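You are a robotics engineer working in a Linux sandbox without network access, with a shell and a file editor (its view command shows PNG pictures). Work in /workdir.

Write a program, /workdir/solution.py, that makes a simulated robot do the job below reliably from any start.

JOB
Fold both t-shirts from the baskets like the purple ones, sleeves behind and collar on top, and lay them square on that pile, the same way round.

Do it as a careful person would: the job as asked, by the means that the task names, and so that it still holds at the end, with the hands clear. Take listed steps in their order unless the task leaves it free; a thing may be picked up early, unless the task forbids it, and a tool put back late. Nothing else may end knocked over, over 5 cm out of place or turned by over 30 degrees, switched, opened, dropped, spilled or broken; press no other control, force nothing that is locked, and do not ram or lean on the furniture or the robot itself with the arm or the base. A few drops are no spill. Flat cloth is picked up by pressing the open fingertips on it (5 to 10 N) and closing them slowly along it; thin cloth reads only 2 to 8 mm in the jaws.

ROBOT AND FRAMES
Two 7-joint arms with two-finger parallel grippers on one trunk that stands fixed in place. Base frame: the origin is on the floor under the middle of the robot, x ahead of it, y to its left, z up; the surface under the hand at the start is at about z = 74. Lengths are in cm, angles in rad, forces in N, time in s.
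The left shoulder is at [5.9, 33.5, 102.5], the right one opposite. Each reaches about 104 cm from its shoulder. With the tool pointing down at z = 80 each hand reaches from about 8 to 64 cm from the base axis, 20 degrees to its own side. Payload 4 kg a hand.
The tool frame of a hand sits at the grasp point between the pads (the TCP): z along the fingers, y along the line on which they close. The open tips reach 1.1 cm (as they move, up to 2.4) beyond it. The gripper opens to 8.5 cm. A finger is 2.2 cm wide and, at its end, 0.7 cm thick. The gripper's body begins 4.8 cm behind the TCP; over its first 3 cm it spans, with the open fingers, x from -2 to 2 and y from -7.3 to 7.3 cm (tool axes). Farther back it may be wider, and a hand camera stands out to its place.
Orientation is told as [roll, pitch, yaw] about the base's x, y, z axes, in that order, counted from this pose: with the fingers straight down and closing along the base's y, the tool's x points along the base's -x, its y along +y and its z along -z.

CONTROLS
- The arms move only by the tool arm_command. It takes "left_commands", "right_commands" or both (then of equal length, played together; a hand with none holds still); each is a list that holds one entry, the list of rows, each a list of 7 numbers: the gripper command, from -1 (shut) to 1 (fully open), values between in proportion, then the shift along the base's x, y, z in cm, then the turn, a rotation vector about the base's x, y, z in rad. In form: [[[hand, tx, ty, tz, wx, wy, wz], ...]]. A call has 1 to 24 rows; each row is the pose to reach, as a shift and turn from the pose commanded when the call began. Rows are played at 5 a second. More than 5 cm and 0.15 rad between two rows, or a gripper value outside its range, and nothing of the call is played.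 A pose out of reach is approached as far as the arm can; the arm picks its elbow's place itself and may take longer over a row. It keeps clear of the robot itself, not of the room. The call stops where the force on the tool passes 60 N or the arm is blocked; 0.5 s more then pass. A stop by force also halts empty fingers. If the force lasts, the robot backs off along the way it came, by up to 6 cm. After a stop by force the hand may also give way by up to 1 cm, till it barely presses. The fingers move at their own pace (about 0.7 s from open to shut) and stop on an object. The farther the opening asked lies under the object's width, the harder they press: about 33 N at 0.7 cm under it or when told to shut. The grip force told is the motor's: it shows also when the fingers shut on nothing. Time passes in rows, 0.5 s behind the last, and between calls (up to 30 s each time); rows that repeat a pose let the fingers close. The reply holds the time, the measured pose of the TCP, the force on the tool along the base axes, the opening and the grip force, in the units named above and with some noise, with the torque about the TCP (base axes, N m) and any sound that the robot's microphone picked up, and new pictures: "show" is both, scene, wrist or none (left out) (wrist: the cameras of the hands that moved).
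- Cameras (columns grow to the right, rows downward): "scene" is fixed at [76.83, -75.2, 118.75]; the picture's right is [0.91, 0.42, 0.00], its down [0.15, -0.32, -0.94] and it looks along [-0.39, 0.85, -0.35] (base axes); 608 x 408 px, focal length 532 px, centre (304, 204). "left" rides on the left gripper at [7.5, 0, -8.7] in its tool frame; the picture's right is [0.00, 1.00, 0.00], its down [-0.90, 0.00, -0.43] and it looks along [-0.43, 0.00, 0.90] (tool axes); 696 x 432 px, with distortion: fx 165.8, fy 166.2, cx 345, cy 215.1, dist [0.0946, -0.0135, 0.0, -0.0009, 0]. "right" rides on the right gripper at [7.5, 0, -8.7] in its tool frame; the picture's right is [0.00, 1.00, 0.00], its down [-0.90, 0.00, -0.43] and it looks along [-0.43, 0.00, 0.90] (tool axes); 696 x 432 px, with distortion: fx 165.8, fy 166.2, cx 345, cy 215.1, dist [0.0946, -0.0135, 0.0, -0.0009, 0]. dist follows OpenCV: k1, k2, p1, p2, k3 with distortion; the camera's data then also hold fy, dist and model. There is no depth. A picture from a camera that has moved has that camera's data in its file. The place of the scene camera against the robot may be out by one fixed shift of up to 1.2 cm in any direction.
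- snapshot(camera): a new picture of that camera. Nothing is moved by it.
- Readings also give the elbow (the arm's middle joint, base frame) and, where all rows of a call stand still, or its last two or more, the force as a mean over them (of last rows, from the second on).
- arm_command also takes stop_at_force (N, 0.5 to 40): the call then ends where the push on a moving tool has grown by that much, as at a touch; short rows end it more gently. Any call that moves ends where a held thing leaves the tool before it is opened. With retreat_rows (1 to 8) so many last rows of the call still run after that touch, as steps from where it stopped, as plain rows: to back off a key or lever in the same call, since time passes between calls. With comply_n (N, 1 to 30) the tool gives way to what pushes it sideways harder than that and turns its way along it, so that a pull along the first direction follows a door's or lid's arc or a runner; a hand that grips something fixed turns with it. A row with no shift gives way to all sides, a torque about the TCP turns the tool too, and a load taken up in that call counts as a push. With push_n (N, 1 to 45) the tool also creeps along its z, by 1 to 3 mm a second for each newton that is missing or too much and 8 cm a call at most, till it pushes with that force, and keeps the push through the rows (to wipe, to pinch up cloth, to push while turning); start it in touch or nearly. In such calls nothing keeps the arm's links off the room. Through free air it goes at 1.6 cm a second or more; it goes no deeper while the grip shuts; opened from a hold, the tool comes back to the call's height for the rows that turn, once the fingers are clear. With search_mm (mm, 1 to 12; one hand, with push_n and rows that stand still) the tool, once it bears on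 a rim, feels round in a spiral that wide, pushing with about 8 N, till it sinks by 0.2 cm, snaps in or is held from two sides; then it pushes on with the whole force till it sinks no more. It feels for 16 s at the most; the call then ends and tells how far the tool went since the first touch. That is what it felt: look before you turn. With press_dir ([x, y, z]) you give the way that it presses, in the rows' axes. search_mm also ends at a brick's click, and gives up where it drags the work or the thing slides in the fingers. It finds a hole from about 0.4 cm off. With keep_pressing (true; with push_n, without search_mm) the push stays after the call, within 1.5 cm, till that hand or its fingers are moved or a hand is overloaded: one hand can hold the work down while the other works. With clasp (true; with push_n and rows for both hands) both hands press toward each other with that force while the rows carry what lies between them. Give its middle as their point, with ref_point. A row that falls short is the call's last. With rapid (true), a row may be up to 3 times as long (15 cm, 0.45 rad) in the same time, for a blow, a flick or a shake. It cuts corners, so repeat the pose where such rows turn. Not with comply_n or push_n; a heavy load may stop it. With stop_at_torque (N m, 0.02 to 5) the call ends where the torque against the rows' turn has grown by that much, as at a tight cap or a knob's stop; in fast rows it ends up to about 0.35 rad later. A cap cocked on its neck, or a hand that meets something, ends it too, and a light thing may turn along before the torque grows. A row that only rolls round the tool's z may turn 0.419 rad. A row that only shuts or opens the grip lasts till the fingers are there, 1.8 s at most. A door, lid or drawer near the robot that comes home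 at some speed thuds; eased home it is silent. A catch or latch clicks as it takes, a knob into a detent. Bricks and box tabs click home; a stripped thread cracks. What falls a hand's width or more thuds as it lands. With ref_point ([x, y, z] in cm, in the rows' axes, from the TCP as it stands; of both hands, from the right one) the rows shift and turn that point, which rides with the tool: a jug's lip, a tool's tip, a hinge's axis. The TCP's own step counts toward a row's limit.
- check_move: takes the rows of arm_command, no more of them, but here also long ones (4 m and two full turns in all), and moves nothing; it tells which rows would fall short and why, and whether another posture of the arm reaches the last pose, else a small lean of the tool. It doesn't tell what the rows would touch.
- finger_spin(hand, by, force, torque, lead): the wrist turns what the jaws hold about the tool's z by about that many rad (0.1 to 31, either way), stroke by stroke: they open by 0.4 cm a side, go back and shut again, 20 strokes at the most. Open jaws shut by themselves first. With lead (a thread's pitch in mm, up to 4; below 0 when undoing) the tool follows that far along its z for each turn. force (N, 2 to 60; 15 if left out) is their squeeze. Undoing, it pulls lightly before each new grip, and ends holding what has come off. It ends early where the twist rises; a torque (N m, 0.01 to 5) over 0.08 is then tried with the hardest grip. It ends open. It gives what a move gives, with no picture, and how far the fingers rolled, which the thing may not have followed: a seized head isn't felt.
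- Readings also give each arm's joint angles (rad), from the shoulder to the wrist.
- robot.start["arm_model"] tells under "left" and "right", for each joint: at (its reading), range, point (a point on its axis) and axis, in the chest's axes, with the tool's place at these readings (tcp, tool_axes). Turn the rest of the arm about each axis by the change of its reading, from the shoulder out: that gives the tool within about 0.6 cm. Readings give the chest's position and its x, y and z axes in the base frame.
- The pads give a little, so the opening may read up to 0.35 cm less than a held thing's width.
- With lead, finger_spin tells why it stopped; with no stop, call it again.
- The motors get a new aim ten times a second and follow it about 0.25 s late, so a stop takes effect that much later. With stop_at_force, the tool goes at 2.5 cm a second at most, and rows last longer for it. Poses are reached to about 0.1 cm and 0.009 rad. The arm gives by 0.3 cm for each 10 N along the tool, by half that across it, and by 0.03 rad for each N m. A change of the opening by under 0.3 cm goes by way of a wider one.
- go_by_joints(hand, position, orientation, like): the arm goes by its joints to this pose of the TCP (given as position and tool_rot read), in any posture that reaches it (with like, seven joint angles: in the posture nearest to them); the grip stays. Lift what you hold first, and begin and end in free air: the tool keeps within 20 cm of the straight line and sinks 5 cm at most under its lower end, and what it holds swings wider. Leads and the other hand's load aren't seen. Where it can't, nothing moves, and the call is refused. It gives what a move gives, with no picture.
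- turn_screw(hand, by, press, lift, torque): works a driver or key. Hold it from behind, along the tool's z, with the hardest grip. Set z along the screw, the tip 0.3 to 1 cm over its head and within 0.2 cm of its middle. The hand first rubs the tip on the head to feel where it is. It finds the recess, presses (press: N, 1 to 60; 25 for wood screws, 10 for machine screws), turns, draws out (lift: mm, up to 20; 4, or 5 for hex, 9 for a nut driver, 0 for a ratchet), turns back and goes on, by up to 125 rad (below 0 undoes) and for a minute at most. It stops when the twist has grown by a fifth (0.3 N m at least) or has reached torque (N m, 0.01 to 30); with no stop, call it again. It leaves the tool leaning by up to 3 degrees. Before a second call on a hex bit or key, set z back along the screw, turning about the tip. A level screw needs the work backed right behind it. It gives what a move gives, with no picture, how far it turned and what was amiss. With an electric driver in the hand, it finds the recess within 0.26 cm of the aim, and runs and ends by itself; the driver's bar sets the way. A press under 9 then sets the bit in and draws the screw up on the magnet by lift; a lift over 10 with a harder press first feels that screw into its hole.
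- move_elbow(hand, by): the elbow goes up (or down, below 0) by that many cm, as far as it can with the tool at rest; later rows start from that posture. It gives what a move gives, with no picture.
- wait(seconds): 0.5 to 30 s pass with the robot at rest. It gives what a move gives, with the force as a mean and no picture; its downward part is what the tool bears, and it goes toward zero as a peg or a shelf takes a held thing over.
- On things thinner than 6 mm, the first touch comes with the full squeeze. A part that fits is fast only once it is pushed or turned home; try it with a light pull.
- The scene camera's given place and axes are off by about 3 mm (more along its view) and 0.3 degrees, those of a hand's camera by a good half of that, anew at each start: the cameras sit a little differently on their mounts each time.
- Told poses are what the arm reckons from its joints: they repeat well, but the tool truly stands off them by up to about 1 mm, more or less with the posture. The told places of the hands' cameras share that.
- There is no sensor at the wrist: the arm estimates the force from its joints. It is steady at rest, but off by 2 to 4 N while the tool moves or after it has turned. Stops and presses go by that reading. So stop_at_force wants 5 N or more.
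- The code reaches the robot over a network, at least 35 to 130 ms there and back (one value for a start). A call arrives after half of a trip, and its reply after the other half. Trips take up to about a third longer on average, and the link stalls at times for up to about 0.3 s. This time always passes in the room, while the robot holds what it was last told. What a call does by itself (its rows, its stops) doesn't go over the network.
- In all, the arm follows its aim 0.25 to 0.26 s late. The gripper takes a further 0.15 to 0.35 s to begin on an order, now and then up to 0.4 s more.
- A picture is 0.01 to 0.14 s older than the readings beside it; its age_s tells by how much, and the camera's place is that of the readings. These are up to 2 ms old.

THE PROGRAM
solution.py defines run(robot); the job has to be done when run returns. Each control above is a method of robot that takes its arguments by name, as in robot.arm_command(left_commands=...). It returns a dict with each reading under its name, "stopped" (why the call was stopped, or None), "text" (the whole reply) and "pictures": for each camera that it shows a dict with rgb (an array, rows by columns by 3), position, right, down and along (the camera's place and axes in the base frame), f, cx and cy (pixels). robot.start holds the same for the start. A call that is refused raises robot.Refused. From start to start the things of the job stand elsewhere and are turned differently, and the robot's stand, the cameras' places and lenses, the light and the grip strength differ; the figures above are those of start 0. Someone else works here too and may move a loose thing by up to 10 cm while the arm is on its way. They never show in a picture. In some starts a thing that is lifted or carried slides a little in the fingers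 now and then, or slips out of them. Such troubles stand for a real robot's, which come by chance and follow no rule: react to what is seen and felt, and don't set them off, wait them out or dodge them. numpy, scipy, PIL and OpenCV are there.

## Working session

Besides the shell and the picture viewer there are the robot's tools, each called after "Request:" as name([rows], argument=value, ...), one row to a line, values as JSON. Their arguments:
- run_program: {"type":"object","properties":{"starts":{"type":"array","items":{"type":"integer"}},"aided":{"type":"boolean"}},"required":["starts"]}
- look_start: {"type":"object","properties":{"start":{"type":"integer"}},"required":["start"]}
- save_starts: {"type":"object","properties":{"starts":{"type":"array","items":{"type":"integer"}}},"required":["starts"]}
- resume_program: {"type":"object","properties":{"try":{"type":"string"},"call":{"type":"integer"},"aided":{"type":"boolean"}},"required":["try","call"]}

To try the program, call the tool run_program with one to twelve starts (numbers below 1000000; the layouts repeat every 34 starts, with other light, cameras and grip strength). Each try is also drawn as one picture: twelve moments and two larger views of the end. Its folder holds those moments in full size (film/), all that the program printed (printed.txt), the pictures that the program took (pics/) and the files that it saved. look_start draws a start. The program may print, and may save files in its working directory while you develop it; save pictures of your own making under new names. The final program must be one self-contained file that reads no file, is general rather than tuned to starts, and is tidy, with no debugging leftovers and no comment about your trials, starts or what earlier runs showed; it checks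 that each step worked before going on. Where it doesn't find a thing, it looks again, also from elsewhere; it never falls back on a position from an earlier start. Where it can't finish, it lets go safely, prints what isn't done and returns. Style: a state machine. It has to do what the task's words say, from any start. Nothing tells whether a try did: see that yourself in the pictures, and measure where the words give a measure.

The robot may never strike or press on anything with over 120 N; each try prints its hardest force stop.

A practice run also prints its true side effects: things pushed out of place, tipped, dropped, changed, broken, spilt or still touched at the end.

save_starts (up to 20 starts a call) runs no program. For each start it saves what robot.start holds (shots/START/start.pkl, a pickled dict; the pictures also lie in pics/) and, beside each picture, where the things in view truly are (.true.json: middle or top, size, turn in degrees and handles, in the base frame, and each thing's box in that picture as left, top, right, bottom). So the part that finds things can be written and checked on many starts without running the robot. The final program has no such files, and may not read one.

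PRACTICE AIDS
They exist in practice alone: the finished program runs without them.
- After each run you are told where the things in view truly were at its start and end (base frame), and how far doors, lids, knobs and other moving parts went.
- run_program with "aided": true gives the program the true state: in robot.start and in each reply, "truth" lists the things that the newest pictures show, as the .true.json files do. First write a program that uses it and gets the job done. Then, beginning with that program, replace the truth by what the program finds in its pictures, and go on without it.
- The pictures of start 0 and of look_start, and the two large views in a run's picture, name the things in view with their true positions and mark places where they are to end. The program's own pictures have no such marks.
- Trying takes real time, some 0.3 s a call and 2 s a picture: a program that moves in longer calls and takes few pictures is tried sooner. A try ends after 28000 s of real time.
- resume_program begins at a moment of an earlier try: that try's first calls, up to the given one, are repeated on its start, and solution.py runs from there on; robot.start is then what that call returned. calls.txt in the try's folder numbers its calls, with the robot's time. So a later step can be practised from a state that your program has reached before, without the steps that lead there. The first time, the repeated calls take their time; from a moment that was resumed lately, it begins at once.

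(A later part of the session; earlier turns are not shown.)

```bash
cd /workdir; sed -n 1,360p src/p3_job.py
```

```text
# ---------------------------------------------------------------- the job

CONE_HEADING, CONE_LENGTH = 142.0, 48.0
FOLDED_WIDTHS, FOLDED_LENGTH = vec(18.4, 16.2), 22.7
PINCH_WIDTH, PINCH_INSET, TIP_INSET, FOLD_GRIP = 3.0, 1.2, 1.7, 5.0
SIDE_ALLOWANCE, CROSS_ALLOWANCE, SHORTEST_FLAP = vec(2.1, 0.5), 2.2, 9.5
PRESS = {"push_n": 7, "press_dir": [0, 0, -1]}
TIME_LIMIT, TROUBLE_LIMIT = 1300, 25


class Job:
    """The states of the job. Each does one step, checks it and returns the next state."""

    def __init__(self, robot):
        self.robot, self.arms = robot, Arms(robot)
        self.front = self.wall = self.table = self.near = self.middle = None
        self.pile = self.pile_home = self.basket_home = self.package = self.top_hue = None
        self.baskets, self.waiting = {}, list(HANDS)
        self.shirt = self.hem = self.body = None
        self.ends, self.face_up, self.begun = [], False, False
        self.hem_lays = self.misses = self.restarts = 0
        self.fallback, self.pile_fetched = self.survey, False

    # ------------------------------------------------------------ looking

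    def note_obstacles(self):
        wall = Box(vec(60, self.wall + 48), 0.0, (300, 100), 300.0)
        self.arms.obstacles = [box for box in [wall, self.pile, self.package] + self.rims() if box]

    def rims(self):
        return [part for basket in self.baskets.values() for part in basket.walls()]

    def room_at(self, places):
        """How far places lie from the baskets' walls, the pile's sides and the table's edge."""
        return np.min([np.abs(box.distance(places)) for box in self.rims() + [self.pile]] + [places[:, 0] - self.front + 0.8], 0)

    def safe_height(self):
        return (self.pile.top if self.pile else PILE_TOP) + 7

    def go_to(self, poses):
        """Takes empty hands to poses in the air."""
        self.arms.move(self.arms.way_to(poses, self.safe_height()))
        for hand in poses:
            self.arms.straighten(hand)

    def parked(self, hand):
        """A pose in which a hand is out of the other's way."""
        y = min(max(self.middle + 42, 45), self.wall - 14) if hand == "left" else min(self.middle - 42, -45)
        return pose((44, y), 106, 0, OPEN)

    def viewpoints(self, places, z):
        """The best poses from which some hands look down on their places, and their cost."""
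        return self.arms.choose({hand: view_options(places[hand], z) if hand in places else (self.parked(hand)[None], 0.0) for hand in HANDS})

    def look_at(self, places, z=TABLE):
        self.go_to(self.viewpoints(places, z)[0])
        return self.arms.pictures(places)

    def look_over(self, centre, z=TABLE):
        """Pictures from above a place, by both hands if both get there, else by the nearer one."""
        places = {hand: centre + vec(0, 11 * SIDE[hand]) for hand in HANDS}
        if self.viewpoints(places, z)[1] > 75:
            places = {min(HANDS, key=lambda hand: length(centre - self.arms.shoulder[hand][:2])): centre}
        return self.look_at(places, z)

    def shirt_in(self, pictures, centre, span, z=TABLE + 0.6):
        """The shirt that is being folded, as far as it shows in these pictures."""
        view = TopView(pictures, z, centre, span)
        for side in self.waiting[1:]:
            view.seen &= ~view.covered_by(self.baskets[side], 0.5)
        if self.top_hue is not None:
            view.rgb[view.covered_by(self.pile, 5.0) & (np.abs(hue(view.rgb) - self.top_hue) < 0.17)] = 0
        return find_shirt(view, self.table, self.baskets.values())

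    def see_shirt(self, expected=None):
        """Looks for the shirt where it is expected, then all over the table."""
        work = vec(self.near + 19, self.middle)
        places = [work if expected is None else expected, work, self.baskets[self.waiting[0]].centre, self.pile.centre]
        for place in places:
            shirt = self.shirt_in(self.look_over(place), place + vec(8, 0), (90, 120))
            if shirt and self.pile.distance(shirt.centre) < 0:
                shirt = self.shirt_in(self.look_over(shirt.centre), shirt.centre, 80, self.pile.top + 1.0)
            elif shirt and length(shirt.centre - place) > 19:
                shirt = self.shirt_in(self.look_over(shirt.centre), shirt.centre, 80)
            if shirt:
                return shirt
        raise Trouble("the shirt was not found")

    def see_basket(self, side):
        known = self.baskets[side]
        for ahead, inward in ((-3, 0), (-10, 14), (8, 14)):
            pictures = self.look_at({side: known.centre + vec(ahead, -SIDE[side] * inward)}, TABLE - 6)
            found = find_basket(pictures, known.centre, 12)
            if found:
                self.baskets[side] = found
                self.note_obstacles()
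                return pictures
        raise Trouble("a basket was not found")

    def watching(self, hand, y):
        """A pose from which a hand's camera sees the sides of the pile."""
        shoulder = self.arms.shoulder[hand][:2]
        offset = vec(self.pile.centre[0] - 26, min(y, self.wall - 15)) - shoulder
        xy = shoulder + unit(offset) * np.clip(length(offset), 32, 80)
        sight = self.pile.centre - xy
        return pose(xy, 104, heading(sight), OPEN, unit(sight) * (heading(vec(104 - TABLE, length(sight))) - 12))

    def see_pile(self):
        for left, right in ((24, -24), (12, -36), (-8, -45)):
            y = self.pile.centre[1]
            self.go_to(self.arms.eased({"left": self.watching("left", y + left), "right": self.watching("right", y + right)}))
            if self.read_pile(self.arms.pictures(), 12, 30):
                return
        raise Trouble("the pile was not found")

    def read_pile(self, pictures, reach, swing):
        found = find_pile(pictures, self.pile, reach, swing)
        self.pile = found or self.pile
        self.note_obstacles()
        return found is not None

    # ------------------------------------------------------------ getting ready

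    def survey(self):
        """Finds the table, the wall, the pile and both baskets."""
        first = [self.robot.start["pictures"][hand] for hand in HANDS]
        heaps = find_heaps(first)
        x = min(heap[0] for heap in heaps) - 5 if heaps else self.arms.at["left"][0]
        y = max([heap[1] for heap in heaps] + [self.arms.at["left"][1]]) - 12
        for ahead, apart in ((0, 48), (-10, 40), (10, 55), (20, 40)):
            places = {"left": (x + ahead, y), "right": (x + ahead, y - apart)}
            self.go_to(self.arms.eased({hand: pose(np.maximum(xy, (47, -np.inf)), 110, 0, OPEN, (15, 0)) for hand, xy in places.items()}))
            pictures = self.arms.pictures()
            if self.read_table(first, pictures):
                self.note_obstacles()
                return self.make_room
        raise Trouble("the pile and the two baskets were not all found")

    def read_table(self, earlier, pictures):
        purple, baskets = find_purple(pictures), find_baskets(pictures)
        if purple is None or baskets is None:
            return False
        pile = find_pile(pictures, Box(purple, 0.0, PILE_SIZE, PILE_TOP), 8, 45)
        front = find_table_edge(earlier + pictures, 0, -1, (0, -80), (min(basket.centre[0] for basket in baskets) - 8, 110))
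        wall = find_table_edge(pictures, 1, 1, (0, purple[1] + 9), (130, purple[1] + 45))
        if any(thing is None for thing in (pile, front, wall)):
            return False
        self.pile, self.front, self.wall, self.baskets = pile, front, wall, dict(zip(HANDS, baskets))
        self.table = Box(vec(front + TABLE_DEPTH / 2 - 2, wall - 103), 0.0, (TABLE_DEPTH - 5, 200))
        self.arms.wall, self.near = wall, np.clip(30, front + 2, front + 6)
        self.middle = baskets[0].corners()[:, 1].min() - 24
        return True

    def make_room(self):
        """Slides the right-hand basket aside, so that a shirt can lie between the two."""
        self.fallback = self.make_room
        if self.basket_home is None:
            self.see_basket("right")
            self.basket_home = self.baskets["right"]
        aside = min(self.basket_home.centre[1], self.middle - 24 - BASKET_SIZE[1] / 2)
        self.slide_basket(replace(self.basket_home, centre=vec(self.front + 15, aside), angle=0.0))
        return self.next_shirt

    def slide_basket(self, goal):
        """Takes the right-hand basket by its inner wall and slides it to a place."""
        arms, hand = self.arms, "right"
        for _ in range(4):
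            basket = self.baskets[hand]
            turn = wrap(goal.angle - basket.angle, 180)
            if length(goal.centre - basket.centre) < 1.8 and abs(turn) < 6:
                return
            grip, end = (box.point(0, BASKET_SIZE[1] / 2 - 0.2) for box in (basket, goal))
            arms.obstacles = [box for box in arms.obstacles if basket.distance(box.centre) > 0]
            options = pinch_options(grip, BASKET_TOP - 2.4, basket.angle, 3.6, twist_cost=1000)
            q = arms.choose({hand: arms.suited(hand, options, (end - grip, turn))})[0][hand]
            arms.move(arms.way_to({hand: changed(q, rise=3.5)}, self.safe_height()))
            arms.move([{hand: q}], stop_at_force=12)
            arms.move([{hand: changed(q, width=0)}])
            if arms.holds(hand):
                q = changed(q, end - grip, turn=turn)
                arms.move([{hand: changed(q, width=0)}], step=2.5)
                self.baskets[hand] = goal
            arms.move([{hand: q}])
            self.see_basket(hand)
        raise Trouble("the basket would not go to its place")

    # ------------------------------------------------------------ handling cloth

    def pinch(self, grips):
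        """Presses the open fingertips on the cloth and shuts them, unless they meet something on the way down."""
        arms = self.arms
        with suppress(Trouble):
            arms.move([{hand: changed(q, rise=1.0) for hand, q in grips.items()}], stop_at_force=12)
        if all(arms.at[hand][2] < q[2] + 2.6 for hand, q in grips.items()):
            arms.move([{hand: arms.at[hand] for hand in grips}], least_rows=7, **PRESS)
            arms.move([{hand: changed(arms.at[hand], width=0) for hand in grips}], **PRESS)

    def carry(self, choices, route, step=4.4):
        """Takes the cloth by the best of several sets of options along a route; a hand that gets none tries further in."""
        arms = self.arms
        shut = lambda grips: {hand: changed(q, width=0) for hand, q in grips.items()}

        def whole_route(grips):
            return [arms.way_to({hand: changed(q, rise=5.5) for hand, q in grips.items()}, self.safe_height()), route(shut(grips))]

        grips, (approach, path) = arms.plan(choices, whole_route)
        arms.move(approach)
        self.pinch(grips)
        for _ in range(2):
            empty = {hand: changed(q, -1.1 * self.shirt.outward(q[:2])) for hand, q in grips.items() if not arms.holds(hand)}
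            if empty:
                arms.move([{hand: changed(q, z=arms.at[hand][2] + 2.5) for hand, q in empty.items()}], least_rows=3)
                self.pinch(empty)
                grips.update(empty)
                path = route(shut(grips))
        if not all(arms.holds(hand) for hand in grips):
            self.misses += 1
            self.let_go(grips)
            raise Trouble("the fingers shut on nothing")
        self.misses = 0
        arms.move(path, step)
        if not all(arms.holds(hand) for hand in grips):
            raise Trouble("the cloth slipped out")
        return list(grips)

    def let_go(self, hands, back=(0.0, 0.0)):
        opened = {hand: changed(self.arms.at[hand], width=3.5) for hand in hands}
        clear = {hand: changed(q, back, rise=1.5) for hand, q in opened.items()}
        self.arms.move([opened] * 3 + [clear, self.arms.eased({hand: changed(q, rise=6) for hand, q in clear.items()})])

    def tip_options(self, tip):
        """Ways to pinch a tip of the shirt, closing across the way it points."""
        outward, places = self.shirt.outward(tip), self.shirt.inner_points(1.2)
        wished = tip - (TIP_INSET + min(self.misses, 4)) * outward
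        xy = places[(length(places - wished) + 10 * np.maximum(2.8 - self.room_at(places), 0)).argmin()]
        in_basket = any(basket.distance(xy) < 0 for basket in self.baskets.values())
        level = self.pile.top if self.pile.distance(xy) < 0 else TABLE + 0.5 * in_basket
        return pinch_options(xy, level, wrap(heading(outward), 180), PINCH_WIDTH, twist_cost=0.5)

    # ------------------------------------------------------------ spreading a shirt

    def next_shirt(self):
        if not self.waiting:
            return self.tidy_up
        self.fallback, self.ends, self.begun = self.inspect, [], True
        self.hem_lays = self.restarts = 0
        side = self.waiting[0]
        self.shirt = self.shirt_in(self.see_basket(side), self.baskets[side].centre, 50, TABLE + 1.5)
        return self.lay_by_one_end if self.shirt else self.inspect

    def inspect(self):
        """Looks at how the shirt lies and picks the step that brings it nearer to lying flat and face down."""
        self.fallback = self.inspect
        if self.arms.reply["time"] > TIME_LIMIT:
            return self.give_up
        self.shirt = self.see_shirt()
        laid_at = (self.ends[0][0] + self.ends[-1][0]) / 2 if self.hem_lays and self.ends else None
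        self.hem = find_hem(self.shirt, self.front, 1.15 if self.hem_lays else 1.45, laid_at)
        if self.hem:
            self.face_up |= self.shirt.shows_print() and self.shirt.span(self.hem)[0] < 7 - SHIRT_LENGTH
            self.body = flat_body(self.shirt, self.hem, 18.3 if self.hem_lays < 3 else 14.0)
            wished = vec(self.near + SHIRT_LENGTH / 2, self.middle)
            if self.body and not self.face_up and abs(self.body.angle) < 11 and length((self.body.centre - wished) * (1, 1.3)) < 5:
                return self.fold_sides
            if self.hem_lays < 6:
                return self.lay_by_hem
        self.hem_lays, self.face_up = 0, False
        return self.lay_by_two_ends if self.ends else self.lay_by_one_end

    def hanging_route(self, hand, q, turn):
        """Lifts the shirt by one point till it hangs, and draws it out across the table.

        While the pile stands in the way, the shirt is set down in front of it instead."""
        end = vec(max(self.front + 7, 34), self.middle + 13)
        top = end - CONE_LENGTH * towards(CONE_HEADING)
        if self.pile_fetched:
            top = end = vec(max(self.front + 16, 36), self.middle)
        at = lambda xy, z, share=1.0: {hand: pose(xy, z, q[YAW] + turn * share)}
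        lifted = np.maximum(q[:2], (38, -np.inf))
        wishes = [{hand: changed(q, z=max(q[2], 98))}, at(lifted, 128, 0.2), at((lifted + top) / 2, 128, 0.7), at(top, 124),
                  at(end, TABLE + (7 if self.pile_fetched else 2))]
        return self.arms.through({hand: q}, wishes)

    def lay_by_one_end(self):
        arms, shirt = self.arms, self.shirt
        tips = shirt.tips()
        tip = tips[(length(tips - shirt.centre) - 8 * (tips[:, 0] < self.front + 2) - 0.5 * np.maximum(tips[:, 0] - 85, 0)).argmax()]
        hand = min(HANDS, key=lambda hand: length(tip - arms.shoulder[hand][:2]))
        turn = wrap(CONE_HEADING - heading(shirt.outward(tip)))
        turns = lambda yaw: turn + 360 * np.round((arms.bearing(hand, vec(self.near + 20, self.middle)) - yaw - turn) / 360)
        poses, costs = self.tip_options(tip)
        options = arms.windable(hand, (poses, costs), vec(self.near + 20, self.middle), turns(poses[:, YAW]))
        self.go_to({OTHER[hand]: self.parked(OTHER[hand])})
        self.carry([{hand: options}], lambda grips: self.hanging_route(hand, grips[hand], turns(grips[hand][YAW])))
        return self.drop_ends([hand], [2])

    def drop_ends(self, hands, credits):
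        """Lets go and notes where; a credit tells how often that end of the shirt may yet be taken again."""
        self.ends = [(self.arms.at[hand][:2], credit) for hand, credit in zip(hands, credits)]
        self.let_go(hands)
        return self.return_pile if self.pile_fetched else self.inspect

    def next_ends(self):
        """The end of the shirt that is taken again, its credit, and the end that hung lowest."""
        tips = self.shirt.tips()
        if len(self.ends) == 1:
            (kept, credit), way = self.ends[0], towards(CONE_HEADING)
            spans = length(tips - kept)
            base = tips[spans > spans.max() - 7]
            lowest = base[(base @ rotated(way, 90.0)).argmax()]
        else:
            (first, _), (second, _) = self.ends
            lowest = tips[np.abs((tips - first) @ rotated(unit(second - first), 90.0)).argmax()]
            kept, credit = max(self.ends, key=lambda end: length(end[0] - lowest) + 30 * (end[1] > 0))
        around = self.shirt.outline[length(self.shirt.outline - kept) < 6]
        if len(around) == 0:
            self.ends = []
            raise Trouble("the shirt does not lie where it was let go")
        return around[(around @ unit(kept - self.shirt.centre)).argmax()], credit, lowest

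    def pair_route(self, grips, turn, stations):
        """Takes two held points along stations (middle, height, distance apart), their line turning at first."""
        left, right = (grips[hand][:2] for hand in HANDS)
        lifted = {hand: changed(q, rise=12) for hand, q in grips.items()}
        first, z, apart = stations[0]
        halfway = ((left + right) / 4 + first / 2, (z + TABLE + 12) / 2, min(apart, length(left - right)))
        wishes = [lifted]
        for share, (centre, z, apart) in [(0.5, halfway)] + [(1.0, station) for station in stations]:
            half = apart / 2 * towards(heading(left - right) + share * turn)
            wishes.append({hand: changed(q, centre + SIDE[hand] * half - q[:2], z=z, turn=share * turn) for hand, q in grips.items()})
        return wishes

    def lay_by_two_ends(self):
        """Hangs the shirt between an end that was held before and the end that then hung lowest."""
        kept, credit, lowest = self.next_ends()
        points = dict(zip(HANDS, sorted((kept, lowest), key=lambda point: -point[1])))
        apart, turn = length(kept - lowest) - 1.0, wrap(90 - heading(points["left"] - points["right"]))
        if apart < 30:
            return self.lay_by_one_end
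        at = lambda ahead, z, most=99: (vec(self.near + ahead, self.middle), z, min(apart, most))
        stations = [at(28, 114), at(37, 110), at(20, 93), at(5, 80, 41)]

        def route(grips):
            wishes = self.pair_route(grips, turn, stations)
            return self.arms.through(grips, wishes[:1] + [{hand: q * UPRIGHT for hand, q in wish.items()} for wish in wishes[1:]])

        ends = {hand: vec(self.near + 20, self.middle + 20 * SIDE[hand]) for hand in HANDS}
        self.carry([{hand: self.arms.windable(hand, self.tip_options(points[hand]), ends[hand], turn) for hand in HANDS}], route)
        return self.drop_ends(HANDS, [credit - 1 if points[hand] is kept else 2 for hand in HANDS])

    def lay_by_hem(self):
        """Hangs the shirt from its hem and lays it flat; if the hands would have to cross, a quarter turn comes first."""
        hem, arms = self.hem, self.arms
        turn = wrap(180 * self.face_up - hem.angle)
        crossing = abs(turn) > 112
        way = -1 if self.face_up != crossing else 1
        corners = {hand: hem.point(-PINCH_INSET, way * SIDE[hand] * (hem.size[1] / 2 - PINCH_INSET + 0.3)) for hand in HANDS}
        if crossing:
```

```bash
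cd /workdir; sed -n 360,680p src/p3_job.py
```

```text
        if crossing:
            turn, x, y = wrap(turn + 180) - 90, max(self.near + 22, 57), min(self.middle + 13, max(self.middle + 7, 42))
            stations = [(vec(x, y - 3), 118), (vec(x, y), 105), (vec(x, max(y - 29, self.middle - 18)), TABLE + 1.8)]
        else:
            profile = ((4, 119), (-1, 117), (10, 106.5), (23, 93.5), (35, 82), (40, 77), (42.5, TABLE + 1.6))
            stations = [(vec(self.near + ahead, self.middle), z) for ahead, z in profile]

        def route(grips):
            apart = np.clip(length(grips["left"][:2] - grips["right"][:2]) + 0.8, 27.0, 29.0)
            return arms.through(grips, self.pair_route(grips, turn, [(*station, apart) for station in stations]))

        yaw, options = wrap(hem.angle + 90 * (way < 0), 180), {}
        for hand, corner in corners.items():
            last = stations[-1][0] + rotated(corner - hem.centre, turn)
            options[hand] = arms.suited(hand, pinch_options(corner, TABLE, yaw, PINCH_WIDTH, twist_cost=0.4), (last - corner, turn))
        self.hem_lays, self.face_up = self.hem_lays + 1, False
        self.carry([options], route)
        self.face_up = crossing and way > 0
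        return self.drop_ends(HANDS, [2, 2])

    # ------------------------------------------------------------ folding

    def fold(self, points, angle, travels, way, lean, height):
        """Pinches two points and turns the cloth over, each point going its own distance in one direction."""
        arms = self.arms

        def travel_of(q):
            """Jaws that close across the way of the fold leave a loop, which takes up cloth; too short a flap springs back."""
            index = length(np.subtract(points, q[:2])).argmin()
            travel = travels[index] - 2 * (q[:2] - points[index]) @ way
            loop = np.interp(abs(wrap(q[YAW] + 90 - heading(way), 180)), (8, 52), (0, 4.8))
            return max(travel - loop, min(travel, SHORTEST_FLAP))

        def turned_over(grips):
            return {hand: pitched(changed(q, way * travel_of(q), height), -way, max(lean + q[TILT] @ way, 0)) for hand, q in grips.items()}

        def route(grips):
            ends = arms.eased(turned_over(grips))
            arc = lambda hand, turned: changed(grips[hand] + (ends[hand] - grips[hand]) * (1 - np.cos(turned)) / 2,
                                               rise=0.36 * travel_of(grips[hand]) * np.sin(turned))
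            return [arms.eased({hand: arc(hand, turned) for hand in HANDS}) for turned in np.pi * np.arange(1, 6) / 6] + [ends]

        choices = []
        for order in permutations((0, 1)):
            options = {hand: arms.suited(hand, pinch_options(points[index], TABLE, angle, PINCH_WIDTH), (way * (travels[index] - 3), 0))
                       for hand, index in zip(HANDS, order)}
            at_end = arms.choose({hand: free_options(q) for hand, q in turned_over(arms.choose(options)[0]).items()})[1]
            choices.append({hand: (poses, costs + at_end / 2) for hand, (poses, costs) in options.items()})
        self.ends = []
        self.let_go(self.carry(choices, route, step=2.5))

    def leeway(self):
        """How far a measure may be off; a little more is let pass with each new beginning."""
        return min(1.7 + 0.25 * self.restarts, 2.5)

    def fold_sides(self):
        """Folds each side with its sleeve onto the back, a little further at the hem so that it will not show."""
        body, folds = self.body, FOLDED_WIDTHS / 2 + 0.2
        stations = vec(12.0, body.size[0] - 2.5) - body.size[0] / 2
        for side, end in ((1, 1), (-1, 0)):
            reaches = side * self.shirt.extents(body, 0, stations)[end] - PINCH_INSET
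            at = lambda reaches: body.centre + rotated(np.column_stack([stations, side * reaches]), body.angle)
            for box in [self.pile, *self.baskets.values()]:
                reaches -= np.clip(3.4 - box.distance(at(reaches)), 0, 6)
            self.fold(at(reaches), body.angle, 2 * (reaches - folds) - SIDE_ALLOWANCE, -side * towards(body.angle + 90), 25.0, 1.6)
            self.shirt = self.see_shirt()
            errors = np.maximum(side * self.shirt.extents(body, 0, stations)[end] - folds, (-np.inf, 0))
            if np.abs(errors).max() > self.leeway() + 0.7:
                self.restarts += 1
                raise Trouble("a side did not fold where it should")
            folds = folds - 0.6 * errors
        return self.fold_across

    def fold_across(self):
        """Folds the lower half onto the upper."""
        strip = self.shirt.rectangle(self.body.angle)
        collar = self.shirt.extents(strip, 1, np.arange(-7.0, 7.1, 2.0))[0].min()
        along = strip.size[0] / 2 - PINCH_INSET
        sides = self.shirt.extents(strip, 0, [along - 1])[:, 0] + vec(2.7, -2.7)
        travel = 2 * (along - collar - FOLDED_LENGTH) - CROSS_ALLOWANCE
        self.fold([strip.point(along, across) for across in sides], strip.angle + 90, [travel] * 2, -towards(strip.angle), 35.0, 3.0)
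        self.package = Box(strip.point(collar + FOLDED_LENGTH / 2, 0), strip.angle, PILE_SIZE, TABLE + 4.5)
        return self.check_package

    def check_package(self):
        """Checks that the folded shirt lies face down, square and of the pile's size."""
        self.fallback, place = self.check_package, self.package
        shirt = self.shirt_in(self.look_over(place.centre, TABLE - 8), place.centre, 70, TABLE + 1.2)
        if shirt is None or shirt.shows_print():
            return self.start_over
        package = shirt.rectangle(place.angle)
        misfit = np.abs(np.subtract(package.size, PILE_SIZE) + vec(0.9, 0.4)).max()
        if misfit > self.leeway() or shirt.overhang(package) > self.leeway() or abs(wrap(package.angle - place.angle)) > 25:
            return self.start_over
        self.shirt, self.package = shirt, replace(package, top=place.top)
        return self.fetch_pile

    def start_over(self):
        """Clears the table for folding the shirt anew: the shirt comes off the pile's way, the pile goes back."""
        self.fallback, self.package, self.ends = self.start_over, None, []
        self.restarts += 1
        self.note_obstacles()
        if not self.pile_fetched:
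            return self.inspect
        self.shirt = self.see_shirt()
        in_the_way = self.shirt.outline[:, 0].max() > self.pile.corners()[:, 0].min() - 1
        return self.lay_by_one_end if in_the_way else self.return_pile

    # ------------------------------------------------------------ moving the pile

    def pushing(self, hand, box, along, side, gap, before, stiffness):
        """The best station with one hand's shut fingers against the lowest shirt of the pile and the other watching."""
        xy = box.point(along, side * (PILE_SIZE[1] / 2 + PAD_HALF_WIDTH + gap))
        ahead, inward, twist = combinations(np.arange(0, 67, 3), np.arange(0, 31, 3), np.arange(-120, 121, 15)).T
        tilts = rotated(np.column_stack([ahead, -side * inward]), box.angle)
        change = 0.5 * length(tilts - before[TILT]) + np.abs(box.angle + twist - before[YAW])
        costs = 0.3 * ahead + np.abs(inward - 15) + 0.2 * np.abs(twist - 80 * side) + stiffness * change
        present, self.pile = self.pile, box
        self.note_obstacles()
        view = self.watching(OTHER[hand], box.centre[1] + 10 * side - 40 * SIDE[hand])
        poses, costs = variations(pose(xy, TABLE + 0.45, box.angle), tilts, twist, costs)
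        poses[:, 2] += PAD_HALF_WIDTH * np.sin(np.radians(length(tilts)))
        best = self.arms.choose({hand: (poses, costs), OTHER[hand]: free_options(view)})
        self.pile = present
        self.note_obstacles()
        return best

    def slide_pile(self, goal):
        """Pushes the pile sideways to a place in short strokes, steering by where the push is set."""
        arms, stance = self.arms, None
        for _ in range(16):
            pile = self.pile
            aside = pile.local(goal.centre)[1]
            if abs(aside) < 1.5 or (stance and aside * stance[1] > 0):
                break
            side, stroke = -np.sign(aside), min(abs(aside), 8.0)
            drift = np.clip(pile.local(goal.centre)[0] / max(min(abs(aside), 12), 4), -0.25, 0.25)
            turn = np.clip(0.8 * (goal.angle - pile.angle), -stroke, stroke)
            along = np.clip(-side * 60 * np.radians(turn) / stroke, -3, 3) - drift * PILE_SIZE[1] / 2
            then = replace(pile, centre=pile.point(drift * stroke, -side * stroke), angle=pile.angle + turn)
            plans = []
            for hand in HANDS:
                in_touch = stance == (hand, side)
                gap = 0.7 if in_touch else 1.3 + 1.2 * (side < 0) + min(self.misses, 3)
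                start, cost = self.pushing(hand, pile, along, side, gap, arms.at[hand], 0.6 if in_touch else 0.05)
                end, more = self.pushing(hand, then, along, side, 0.0, start[hand], 0.6)
                plans.append((cost + more + 150 * (hand == "right"), hand, start, end))
            _, hand, start, end = min(plans, key=lambda plan: plan[0])
            if stance != (hand, side):
                self.leave_pile(stance)
                arms.move(arms.way_to({**start, hand: changed(start[hand], z=pile.top + 1)}, self.safe_height()))
                self.misses += 1
                arms.move([start], stop_at_force=12)
                self.misses = 0
            stance = hand, side
            arms.move([start, end], step=2.0, stop_at_force=25)
            self.pile = then
            if not self.read_pile(arms.pictures(), 4, 15):
                self.leave_pile(stance)
                stance = None
                self.see_pile()
        self.leave_pile(stance)

    def leave_pile(self, stance):
        if stance:
            hand, side = stance
            clear = {hand: changed(self.arms.at[hand], 1.2 * side * towards(self.pile.angle + 90))}
            self.arms.move([clear, self.arms.lifted(clear, self.safe_height())])

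    def fetch_pile(self):
        """Slides the pile toward the middle, no further than both hands need to lay the shirt on it."""
        self.see_pile()
        self.pile_home = self.pile_home or self.pile
        for _ in range(3):
            places = [replace(self.pile_home, centre=vec(self.pile_home.centre[0], self.pile.centre[1] - shift)) for shift in range(0, 70, 3)]
            if self.stacking(self.pile)[0] < 25:
                return self.stack
            goal = next((place for place in places if self.stacking(place)[0] < 14), None) or min(places, key=lambda place: self.stacking(place)[0])
            self.pile_fetched = True
            self.slide_pile(replace(goal, centre=goal.centre - vec(0, 1.5)))
            self.see_pile()
        return self.stack

    def return_pile(self):
        """Slides the pile back; while a shirt is still to come, it leaves room for a hand by the wall."""
        self.fallback, home = self.return_pile, self.pile_home
        goal = replace(home, centre=np.minimum(home.centre, (np.inf, self.wall - 22))) if self.waiting else home
        for _ in range(3):
            self.see_pile()
            if abs(self.pile.centre[1] - goal.centre[1]) < 2.0:
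                self.pile_fetched = False
                return self.inspect if self.begun else self.next_shirt
            self.slide_pile(goal)
        raise Trouble("the pile would not go back to its place")

    # ------------------------------------------------------------ stacking

    def over_pile(self, pile, hand, along, z, lean, pitch):
        """A hand, camera outward, that holds the package's fold with the lower corner of its pads at a place over the pile."""
        way, corner = towards(pile.angle), PAD_HALF_WIDTH * np.sin(np.radians(abs(lean))) * towards(pitch)
        q = pose(pile.point(along, SIDE[hand] * FOLD_GRIP), z, pile.angle + 90 * SIDE[hand], 0, -SIDE[hand] * lean * rotated(way, 90.0))
        return changed(pitched(q, way, pitch), -corner[1] * way, corner[0])

    def stacking(self, pile, beyond=-0.5):
        """The cost of laying the package on a pile from that far beyond its edge; each hand's lean, first and last pitch."""
        arms, span = self.arms, self.package.size[0]
        present, self.pile = self.pile, pile
        self.note_obstacles()
        leans, pitches = np.arange(-35, 46, 5), np.arange(25, 96, 10)
        stances, total = {hand: [leans] for hand in HANDS}, 0
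        for along, rise in ((span / 2 + beyond, span), (2 - span / 2, 3.5)):
            balls, costs = {}, {}
            for hand in HANDS:
                poses = np.array([self.over_pile(pile, hand, along, pile.top + rise, *angles) for angles in combinations(leans, pitches)])
                filled, hindrance = arms.hindrance(hand, poses)
                askew = np.abs(heading(poses[:, TILT]) - arms.bearing(hand, poses) - 3)
                table = (hindrance + 0.1 * askew).reshape(len(leans), -1) + 0.2 * np.abs(pitches - 55)
                best = table.argmin(1)
                balls[hand], costs[hand] = filled[np.arange(len(leans)) * len(pitches) + best], table.min(1)
                stances[hand].append(pitches[best])
            total += costs["left"][:, None] + costs["right"] + 0.3 * np.array([arms.crowding(balls["right"], one) for one in balls["left"]])
        self.pile = present
        self.note_obstacles()
        picked = np.unravel_index(total.argmin(), total.shape)
        return total.min(), {hand: np.array(stances[hand])[:, index] for hand, index in zip(HANDS, picked)}

    def stack(self):
        """Lifts the package by its fold and lays it on the pile, collar first, which turns it face up."""
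        arms, pile, package = self.arms, self.pile, self.package
        beyond = min((2.5, 1.5, 0.5, -0.5), key=lambda beyond: self.stacking(pile, beyond)[0] - 4 * beyond)
        span, stance, options = package.size[0], self.stacking(pile, beyond)[1], {}
        for hand in HANDS:
            xy = package.point(span / 2 - 1.3, SIDE[hand] * FOLD_GRIP)
            poses, costs = pinch_options(xy, TABLE + 0.4, package.angle + 90 * SIDE[hand], 4.5, -stance[hand][0], 2.0)
            options[hand] = poses, costs + 100 * (np.abs(poses[:, YAW] - package.angle - 90 * SIDE[hand]) > 90)
        collar_top = PILE_TOP + 0.3 * (pile.top - PILE_TOP)

        def over(along, rise, share):
            z = pile.top + rise + share * (collar_top - pile.top)
            return {hand: self.over_pile(pile, hand, along, z, lean, last + share * (first - last)) for hand, (lean, first, last) in stance.items()}

        lay = [over(span / 2 + beyond, span + 3 + pile.top - collar_top, 1), over(span / 2 + beyond, span - 3, 1), over(beyond / 2, span / 2, 0.5),
               over(4.3 - span / 2, 4.2, 0), over(1.1 - span / 2, 2.0, 0)]

        def route(grips):
            lifts = [{hand: changed(q, -back * towards(package.angle), rise) for hand, q in grips.items()} for back, rise in ((2, 8), (7, 18))]
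            raised = {hand: changed(q, rise=pile.top + span - TABLE - 15) for hand, q in lifts[-1].items()}
            return arms.through(grips, lifts + [raised, lay[0]])[:-1] + lay

        self.fallback = self.check_stack
        arms.obstacles = [box for box in arms.obstacles if box is not package]
        self.let_go(self.carry([options], route, step=3.0), -2.5 * towards(pile.angle))
        return self.check_stack

    def check_stack(self):
        """Checks that the shirt lies face up and square on the pile, within its edges."""
        pile = self.pile
        shirt = self.shirt_in(self.look_over(pile.centre, pile.top - 8), pile.centre, 70, pile.top + 1.0)
        if shirt is None or pile.distance(shirt.centre) > 0:
            return self.check_package
        laid = shirt.rectangle(pile.angle)
        off_edges = np.abs(np.abs(pile.local(laid.corners())) - np.divide(PILE_SIZE, 2)).max()
        off_size = np.abs(np.subtract(laid.size, PILE_SIZE)).max()
        if not shirt.shows_print() or max(off_edges - 0.5, off_size, shirt.overhang(laid) + 0.5) > self.leeway() + 0.8:
            return self.start_over
        self.pile, self.package = replace(pile, top=pile.top + FOLDED_HEIGHT), None
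        self.top_hue, self.begun = np.median(hue(shirt.colours())), False
        self.waiting.pop(0)
        self.note_obstacles()
        return self.return_pile

    # ------------------------------------------------------------ ending, and mending what went wrong

    def tidy_up(self):
        self.fallback = self.tidy_up
        self.see_basket("right")
        self.slide_basket(self.basket_home)
        self.go_to({hand: self.parked(hand) for hand in HANDS})
        print("Both shirts lie folded on the pile.")

    def recover(self):
        """Puts down what is held and goes back to the last state that begins with a look."""
        arms = self.arms
        holding = [hand for hand in HANDS if arms.holds(hand)]
        self.ends = []
        if not holding or self.fallback in (self.make_room, self.tidy_up):
            with suppress(Trouble):
                self.let_go(HANDS)
            for hand in HANDS:
                with suppress(self.robot.Refused):
                    arms.straighten(hand)
            return self.fallback
        hand, self.package = holding[0], None
        self.let_go([OTHER[hand]])
        self.go_to({OTHER[hand]: self.parked(OTHER[hand])})
        self.fallback = self.start_over
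        arms.move(self.hanging_route(hand, arms.at[hand], 0.0))
        return self.drop_ends([hand], [2])

    def give_up(self):
        with suppress(Trouble, self.robot.Refused):
            self.let_go(HANDS)
        print(f"Not done: {len(self.waiting)} of the 2 shirts still to be folded and stacked.")
        if self.basket_home:
            print("Not done: the right-hand basket is not back in its place" + ", nor is the pile." * self.pile_fetched)


def run(robot):
    job = Job(robot)
    state, troubles = job.survey, 0
    while state:
        try:
            state = state()
        except (Trouble, robot.Refused) as trouble:
            print(f"{state.__name__}: {trouble}")
            troubles += 1
            state = job.recover if troubles < TROUBLE_LIMIT else job.give_up
```

```bash
cd /workdir; cat src/p1_vision.py
```

```text
# ---------------------------------------------------------------- pictures

GRIPPER_IN_PICTURE = np.array([(20, 432), (145, 295), (195, 282), (228, 268), (262, 226), (298, 226),
                               (298, 270), (276, 312), (414, 312), (392, 270), (392, 226), (428, 226),
                               (462, 268), (495, 282), (545, 295), (670, 432)])


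def project(picture, points):
    """Where points of space show in a hand camera's picture; far outside it if they do not."""
    rays = points - np.asarray(picture["position"])
    depth = np.maximum(rays @ np.asarray(picture["along"]), 1e-3)
    x, y = rays @ np.asarray(picture["right"]) / depth, rays @ np.asarray(picture["down"]) / depth
    k1, k2, p1, p2, k3 = picture["dist"]
    r2 = x * x + y * y
    gain = 1 + k1 * r2 + k2 * r2 ** 2 + k3 * r2 ** 3
    u = picture["f"] * (x * gain + 2 * p1 * x * y + p2 * (r2 + 2 * x * x)) + picture["cx"]
    v = picture["fy"] * (y * gain + 2 * p2 * x * y + p1 * (r2 + 2 * y * y)) + picture["cy"]
    return [np.where(r2 < 4.5, pixel, -99).astype(np.float32) for pixel in (u, v)]


def brightness(rgb):
    return np.maximum(rgb.max(-1), 25.0)


def warmth(rgb):
    return (rgb[..., 0] - rgb[..., 2]) / brightness(rgb)


def hue(rgb):
    """From 0 for red to 1 for yellow."""
    return (rgb[..., 1] - rgb[..., 2]) / np.maximum(rgb[..., 0] - rgb[..., 2], 5.0)


def is_purple(rgb):
    red, green, blue = np.moveaxis(rgb, -1, 0) / brightness(rgb)
    return (red - green > 0.03) & (blue - green > 0.12)


def is_table(rgb):
    red, green, blue = np.moveaxis(rgb, -1, 0) / brightness(rgb)
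    glaring = (rgb.min(-1) > 205) & (green - red > -0.015) & (red - blue < 0.12)
    return (green - red > 0.01) & (blue - red > 0.02) | glaring


class TopView:
    """Hand camera pictures redrawn as from straight above, true to scale at one height."""

    def __init__(self, pictures, z, centre, span, cell=0.25):
        self.cell, self.origin, self.z = cell, centre - np.divide(span, 2), z
        steps = [np.arange(0, extent, cell) for extent in np.broadcast_to(span, 2)]
        self.points = self.origin + np.stack(np.meshgrid(*steps, indexing="ij"), -1)
        self.eyes = np.array([picture["position"] for picture in pictures])
        layers, seen = [], []
        for picture in pictures:
            u, v = project(picture, np.dstack([self.points, np.full(self.points.shape[:2], z)]))
            clear = cv2.fillPoly(np.ones(picture["rgb"].shape[:2], np.uint8), [GRIPPER_IN_PICTURE], 0)
            smooth = cv2.GaussianBlur(np.asarray(picture["rgb"], np.float32), (0, 0), 0.7)
            layers.append(cv2.remap(smooth, u, v, cv2.INTER_LINEAR, borderMode=cv2.BORDER_REPLICATE))
            seen.append(cv2.remap(clear, u, v, cv2.INTER_NEAREST) > 0)
        self.rgb, self.seen = np.array(layers), np.array(seen)

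    def at(self, image, points):
        cells = np.rint((points - self.origin) / self.cell).astype(int)
        return image[np.clip(cells[..., 0], 0, image.shape[0] - 1), np.clip(cells[..., 1], 0, image.shape[1] - 1)]

    def agreed(self, masks):
        """The cells that are marked in every picture that sees them."""
        return (masks | ~self.seen).all(0) & self.seen.any(0)

    def covered_by(self, box, margin):
        """For each picture, the cells that a box stands on or hides."""
        shadows = []
        for eye in self.eyes:
            at_top = eye[:2] + (self.points - eye[:2]) * (eye[2] - box.top) / (eye[2] - self.z)
            shadows.append(np.minimum(box.distance(self.points), box.distance(at_top)) < margin)
        return np.array(shadows)

    def disc(self, diameter):
        return cv2.getStructuringElement(cv2.MORPH_ELLIPSE, (int(diameter / self.cell) | 1,) * 2)

    def blobs(self, mask, least_area):
        """The connected parts of a mask with their holes filled, largest first."""
        mask = cv2.morphologyEx(mask.astype(np.uint8), cv2.MORPH_OPEN, self.disc(0.8))
        contours = cv2.findContours(mask, cv2.RETR_EXTERNAL, cv2.CHAIN_APPROX_NONE)[0]
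        large = [contour for contour in contours if cv2.contourArea(contour) * self.cell ** 2 > least_area]
        return [Blob(self, contour) for contour in sorted(large, key=cv2.contourArea, reverse=True)]


class Blob:
    """A patch of a top view."""

    def __init__(self, view, contour):
        self.view = view
        self.mask = cv2.drawContours(np.zeros(view.points.shape[:2], np.uint8), [contour], 0, 1, -1) > 0
        self.outline = view.origin + contour[:, 0, ::-1] * view.cell
        self.points = view.points[self.mask]
        self.centre, self.area = self.points.mean(0), len(self.points) * view.cell ** 2

    def tips(self):
        """The corners and lobes of the outline."""
        disc = self.view.disc(7).astype(np.float32)
        share = self.view.at(cv2.filter2D(self.mask.astype(np.float32), -1, disc / disc.sum()), self.outline)
        tips = []
        for index in np.argsort(share)[:np.count_nonzero(share < 0.43)]:
            if all(length(self.outline[index] - tip) > 4.5 for tip in tips):
                tips.append(self.outline[index])
        return np.array(tips or [self.outline[share.argmin()]])

    def outward(self, tip):
        return unit(tip - self.points[length(self.points - tip) < 6].mean(0))

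    def inner(self, margin):
        return cv2.erode(self.mask.astype(np.uint8), self.view.disc(margin)) > 0

    def inner_points(self, margin):
        return self.view.points[self.inner(margin)]

    def extents(self, frame, axis, stations):
        """For stations along one axis of a frame: where the patch begins and ends along the other."""
        local = frame.local(self.points)
        slabs = np.abs(local[:, axis] - np.reshape(stations, (-1, 1))) < 0.5
        ends = [pick(np.where(slabs, local[:, 1 - axis], void), 1) for pick, void in ((np.min, np.inf), (np.max, -np.inf))]
        return np.where(slabs.any(1), ends, 0.0)

    def centred(self, frame, stations):
        """The frame set on the patch's middle line, as it runs at these stations along it."""
        slope, offset = np.polyfit(stations, self.extents(frame, 0, stations).mean(0), 1)
        return replace(frame, centre=frame.point(0, offset), angle=frame.angle + np.degrees(np.arctan(slope)))

    def rectangle(self, angle):
        """The rectangle that the patch fills, turned about as given."""
        box, spread = Box(self.centre, angle), np.linspace(-0.36, 0.36, 13)
        for _ in range(2):
            extent = np.ptp(box.local(self.points), axis=0)
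            box = self.centred(box, spread * extent[0])
            bounds = np.array([np.median(self.extents(box, axis, spread * extent[axis]), 1) for axis in (1, 0)])
            box = replace(box, centre=box.point(*bounds.mean(1)), size=tuple(np.ptp(bounds, axis=1)))
        return box

    def overhang(self, box):
        return box.distance(self.outline).max()

    def span(self, frame):
        """Where the patch begins and ends along a frame's first axis."""
        along = frame.local(self.outline)[:, 0]
        return along.min(), along.max()

    def colours(self):
        return self.view.rgb[self.view.seen & self.mask]

    def shows_print(self):
        beads = self.view.seen & self.inner(2.5) & (warmth(self.view.rgb) < -0.1)
        return beads.any(0).sum() * self.view.cell ** 2 > 3.0


def best_placement(score, centre, angle, reach, swing):
    """Searches, coarse to fine, for the place and angle near the given ones with the highest score."""
    best = vec(*centre, angle)
    for spans, steps in (((reach, reach, swing), (0.7, 0.7, 3.0)), ((0.8, 0.8, 3.0), (0.2, 0.2, 0.5))):
        options = best + combinations(*(np.arange(-span, span + step / 2, step) for span, step in zip(spans, steps)))
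        scores = np.concatenate([score(part[:, None, :2], part[:, None, 2])
                                 for part in np.array_split(options, len(options) // 4000 + 1)])
        best = options[scores.argmax()]
    return best[:2], best[2], scores.max()


def rectangle_edge(size, count=12):
    """Points along the straight parts of a rectangle's sides, and the outward direction at each."""
    normals = np.repeat(towards(vec(0, 90, 180, 270)), count, 0)
    slide = np.tile(np.linspace(-0.8, 0.8, count), 4)[:, None] * rotated(normals, 90.0)
    return (normals + slide) * np.divide(size, 2), normals


# ---------------------------------------------------------------- finding the things on the table

def whole_table(pictures, z):
    return TopView(pictures, z, vec(65, 15), (120, 200), 0.5)


def find_table_edge(pictures, axis, side, low, high):
    """Where the table top ends toward one side of an axis, sought between two corners."""
    view = whole_table(pictures, TABLE)
    seen, table, warm = view.seen, is_table(view.rgb), warmth(view.rgb)
    edge = ((view.points > low) & (view.points < high)).all(-1)
    for cells in (1, 3):
        inner, outer = (lambda image, way=way: np.roll(image, way * side * cells, 1 + axis) for way in (1, -1))
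        edge = edge & inner(seen & table) & outer(seen) & (outer(warm) - inner(warm) > 0.1)
    votes = edge.any(0).sum(1 - axis)
    if votes.max() * view.cell < 10:
        return None
    return view.origin[axis] + view.cell * np.median(np.flatnonzero(votes > 0.8 * votes.max()))


def find_heaps(pictures, least_warmth=0.45):
    """The rough places of the shirts in their baskets, from left to right."""
    view = whole_table(pictures, BASKET_TOP)
    strong = ((warmth(view.rgb) > least_warmth) & view.seen).any(0)
    strong = cv2.morphologyEx(strong.astype(np.uint8), cv2.MORPH_OPEN, view.disc(2))
    strong = cv2.morphologyEx(strong, cv2.MORPH_CLOSE, view.disc(3))
    return sorted((blob.centre for blob in view.blobs(strong, 90)[:2]), key=lambda centre: -centre[1])


def find_baskets(pictures):
    """The two baskets from left to right, each sought around its shirt."""
    for least_warmth in (0.45, 0.38, 0.31, 0.24):
        baskets = [find_basket(pictures, heap, 8) for heap in find_heaps(pictures, least_warmth)]
        if len(baskets) == 2 and all(baskets) and baskets[0].centre[1] - baskets[1].centre[1] > 24:
            return baskets
    return None


def find_basket(pictures, near, reach):
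    """The basket around a place, found by its rim."""
    view = TopView(pictures, BASKET_TOP, near, 2 * reach + 42)
    edge, normals = rectangle_edge(np.subtract(BASKET_SIZE, 0.4))
    layers = np.log(view.rgb + 20)
    weights = view.seen * (length(view.eyes - vec(*near, BASKET_TOP)) ** -3.0)[:, None, None]
    weights /= weights.sum(0) + 1e-12
    directions = np.arange(0, 180, 15)
    contrast = np.zeros(view.points.shape[:2] + (len(directions),), np.float32)
    for index, direction in enumerate(directions):
        for layer, weight in zip(layers, weights):
            ahead, behind = (view.at(layer, view.points + way * 0.6 * towards(direction)) for way in (1, -1))
            contrast[..., index] += weight * np.minimum(length(layer - ahead) + length(layer - behind), 0.7)

    def score(centre, angle):
        cells = np.rint((centre + rotated(edge, angle) - view.origin) / view.cell).astype(int)
        across = np.rint((heading(normals) + angle) / 15).astype(int)
        at_rim = lambda turn: contrast[cells[..., 0], cells[..., 1], (across + turn) % len(directions)]
        return (at_rim(0) - at_rim(len(directions) // 2)).mean(-1)

    centre, angle, fit = best_placement(score, near, 0.0, reach, 90)
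    return Box(centre, wrap(angle, 180), BASKET_SIZE, BASKET_TOP) if fit > 0.17 else None


def find_purple(pictures):
    """The rough place of the purple pile."""
    view = whole_table(pictures, PILE_TOP)
    deep = view.rgb[..., 2] - view.rgb[..., 1] > 0.24 * brightness(view.rgb)
    blobs = view.blobs((is_purple(view.rgb) & deep & view.seen).any(0), 120)
    return blobs[0].centre if blobs else None


def find_pile(pictures, guess, reach, swing):
    """The pile near a guess, by its purple foot on the sides that face a camera and by its top on the others."""
    views = foot, top = [TopView(pictures, z, guess.centre, 2 * reach + 36) for z in (TABLE + 1.0, guess.top - 1.0)]
    soft = lambda masks: [cv2.GaussianBlur(mask.astype(np.float32), (0, 0), 2.6) for mask in masks]
    solid = [soft(view.seen * (is_purple(view.rgb) + 0.4 * (warmth(view.rgb) > 0.36))) for view in views]
    table = [soft(is_table(view.rgb) & view.seen) for view in views]
    edge, normals = rectangle_edge(np.subtract(PILE_SIZE, (0.8, 0.7)))
    edge = edge * (1 + edge[:, :1] * vec(0, 0.003))

    def score(centre, angle):
        points, outward, fits = centre + rotated(edge, angle), rotated(normals, angle), []
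        for index, eye in enumerate(foot.eyes):
            low, high = (view.at(solid[level][index], points - 0.7 * outward)
                         * view.at(table[level][index], points + 0.7 * outward) for level, view in enumerate(views))
            fits.append(np.where(((eye[:2] - points) * outward).sum(-1) > 0, low, high).mean(-1))
        return np.mean(fits, 0)

    centre, angle, fit = best_placement(score, guess.centre, guess.angle, reach, swing)
    return replace(guess, centre=centre, angle=angle) if fit > 0.11 else None


# ---------------------------------------------------------------- reading a shirt

def find_shirt(view, table, baskets):
    """The largest piece of warm-coloured cloth on the table, told from the baskets by their own colour."""
    warm = warmth(view.rgb)
    level = np.where(view.rgb.min(-1) > 165, 0.08, 0.15)
    glaring = (view.rgb.min(-1) > 165) & (warm > -0.1)
    for basket in baskets:
        inside = view.seen & (basket.distance(view.points) < -1)
        for layer, cover in enumerate(view.covered_by(basket, 1.5)):
            own = np.percentile(warm[layer][inside[layer]], 25) if inside[layer].sum() > 800 else 0.3
            level[layer][cover], glaring[layer][cover] = max(own + 0.21, 0.15), False
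    cloth = view.agreed((warm > level) | glaring) & (view.seen & (warm > level)).any(0) & (table.distance(view.points) < 0)
    blobs = view.blobs(cv2.morphologyEx(cloth.astype(np.uint8), cv2.MORPH_CLOSE, view.disc(1.0)), 120)
    return next((blob for blob in blobs if np.percentile(warmth(blob.colours()), 90) > 0.4), None)


def find_hem(shirt, front, tolerance, near=None):
    """The hem, if it lies open: a box on its middle, as wide as it is, that points away from the collar."""
    best, least = None, tolerance
    down = np.arange(3, 16, 3)
    for left, right in permutations(shirt.tips(), 2):
        width = length(left - right)
        hem = Box((left + right) / 2, wrap(heading(left - right) - 90), (0.0, width))
        begin, end = shirt.span(hem)
        if not 25.5 < width < 35 or end > 2.8 or begin > -24 or hem.centre[0] < front + 1.5:
            continue
        if near is not None and length(hem.centre - near) > 14:
            continue
        flank = width / 2 + (SHIRT_WIDTH - width) / 2 * down / down[-1]
        model = [hem.point(0, across) for across in np.linspace(-0.5, 0.5, 12) * width]
        model += [hem.point(-depth, side * across) for depth, across in zip(down, flank) for side in (-1, 1)]
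        misfit = length(np.array(model)[:, None] - shirt.outline).min(1).mean() + 0.08 * abs(width - 30.5)
        if misfit < least:
            best, least = hem, misfit
    return best


def flat_body(shirt, hem, least_sleeve):
    """The rectangle of the shirt's body, from collar to hem, if it lies flat with its sleeves that far out."""
    stations = np.arange(-21.0, -2.0, 2.0)
    frame = shirt.centred(hem, stations)
    collar, bottom = shirt.extents(frame, 1, np.arange(-8.0, 8.1, 2.0))
    collar, bottom = collar.min(), np.median(bottom)
    sides = np.abs(shirt.extents(frame, 0, stations))
    shoulders = shirt.extents(frame, 0, [collar + 12]) * vec(-1, 1)[:, None]
    neck = np.abs(shirt.extents(frame, 0, [collar + 1.5])).max()
    if not -5.5 < bottom - collar - SHIRT_LENGTH < 2.2 or np.abs(sides - SHIRT_WIDTH / 2).max() > 1.8:
        return None
    if shoulders.min() < least_sleeve or neck > 11:
        return None
    return replace(frame, centre=frame.point((collar + bottom) / 2, 0), size=(bottom - collar, 2 * np.median(sides)))
```

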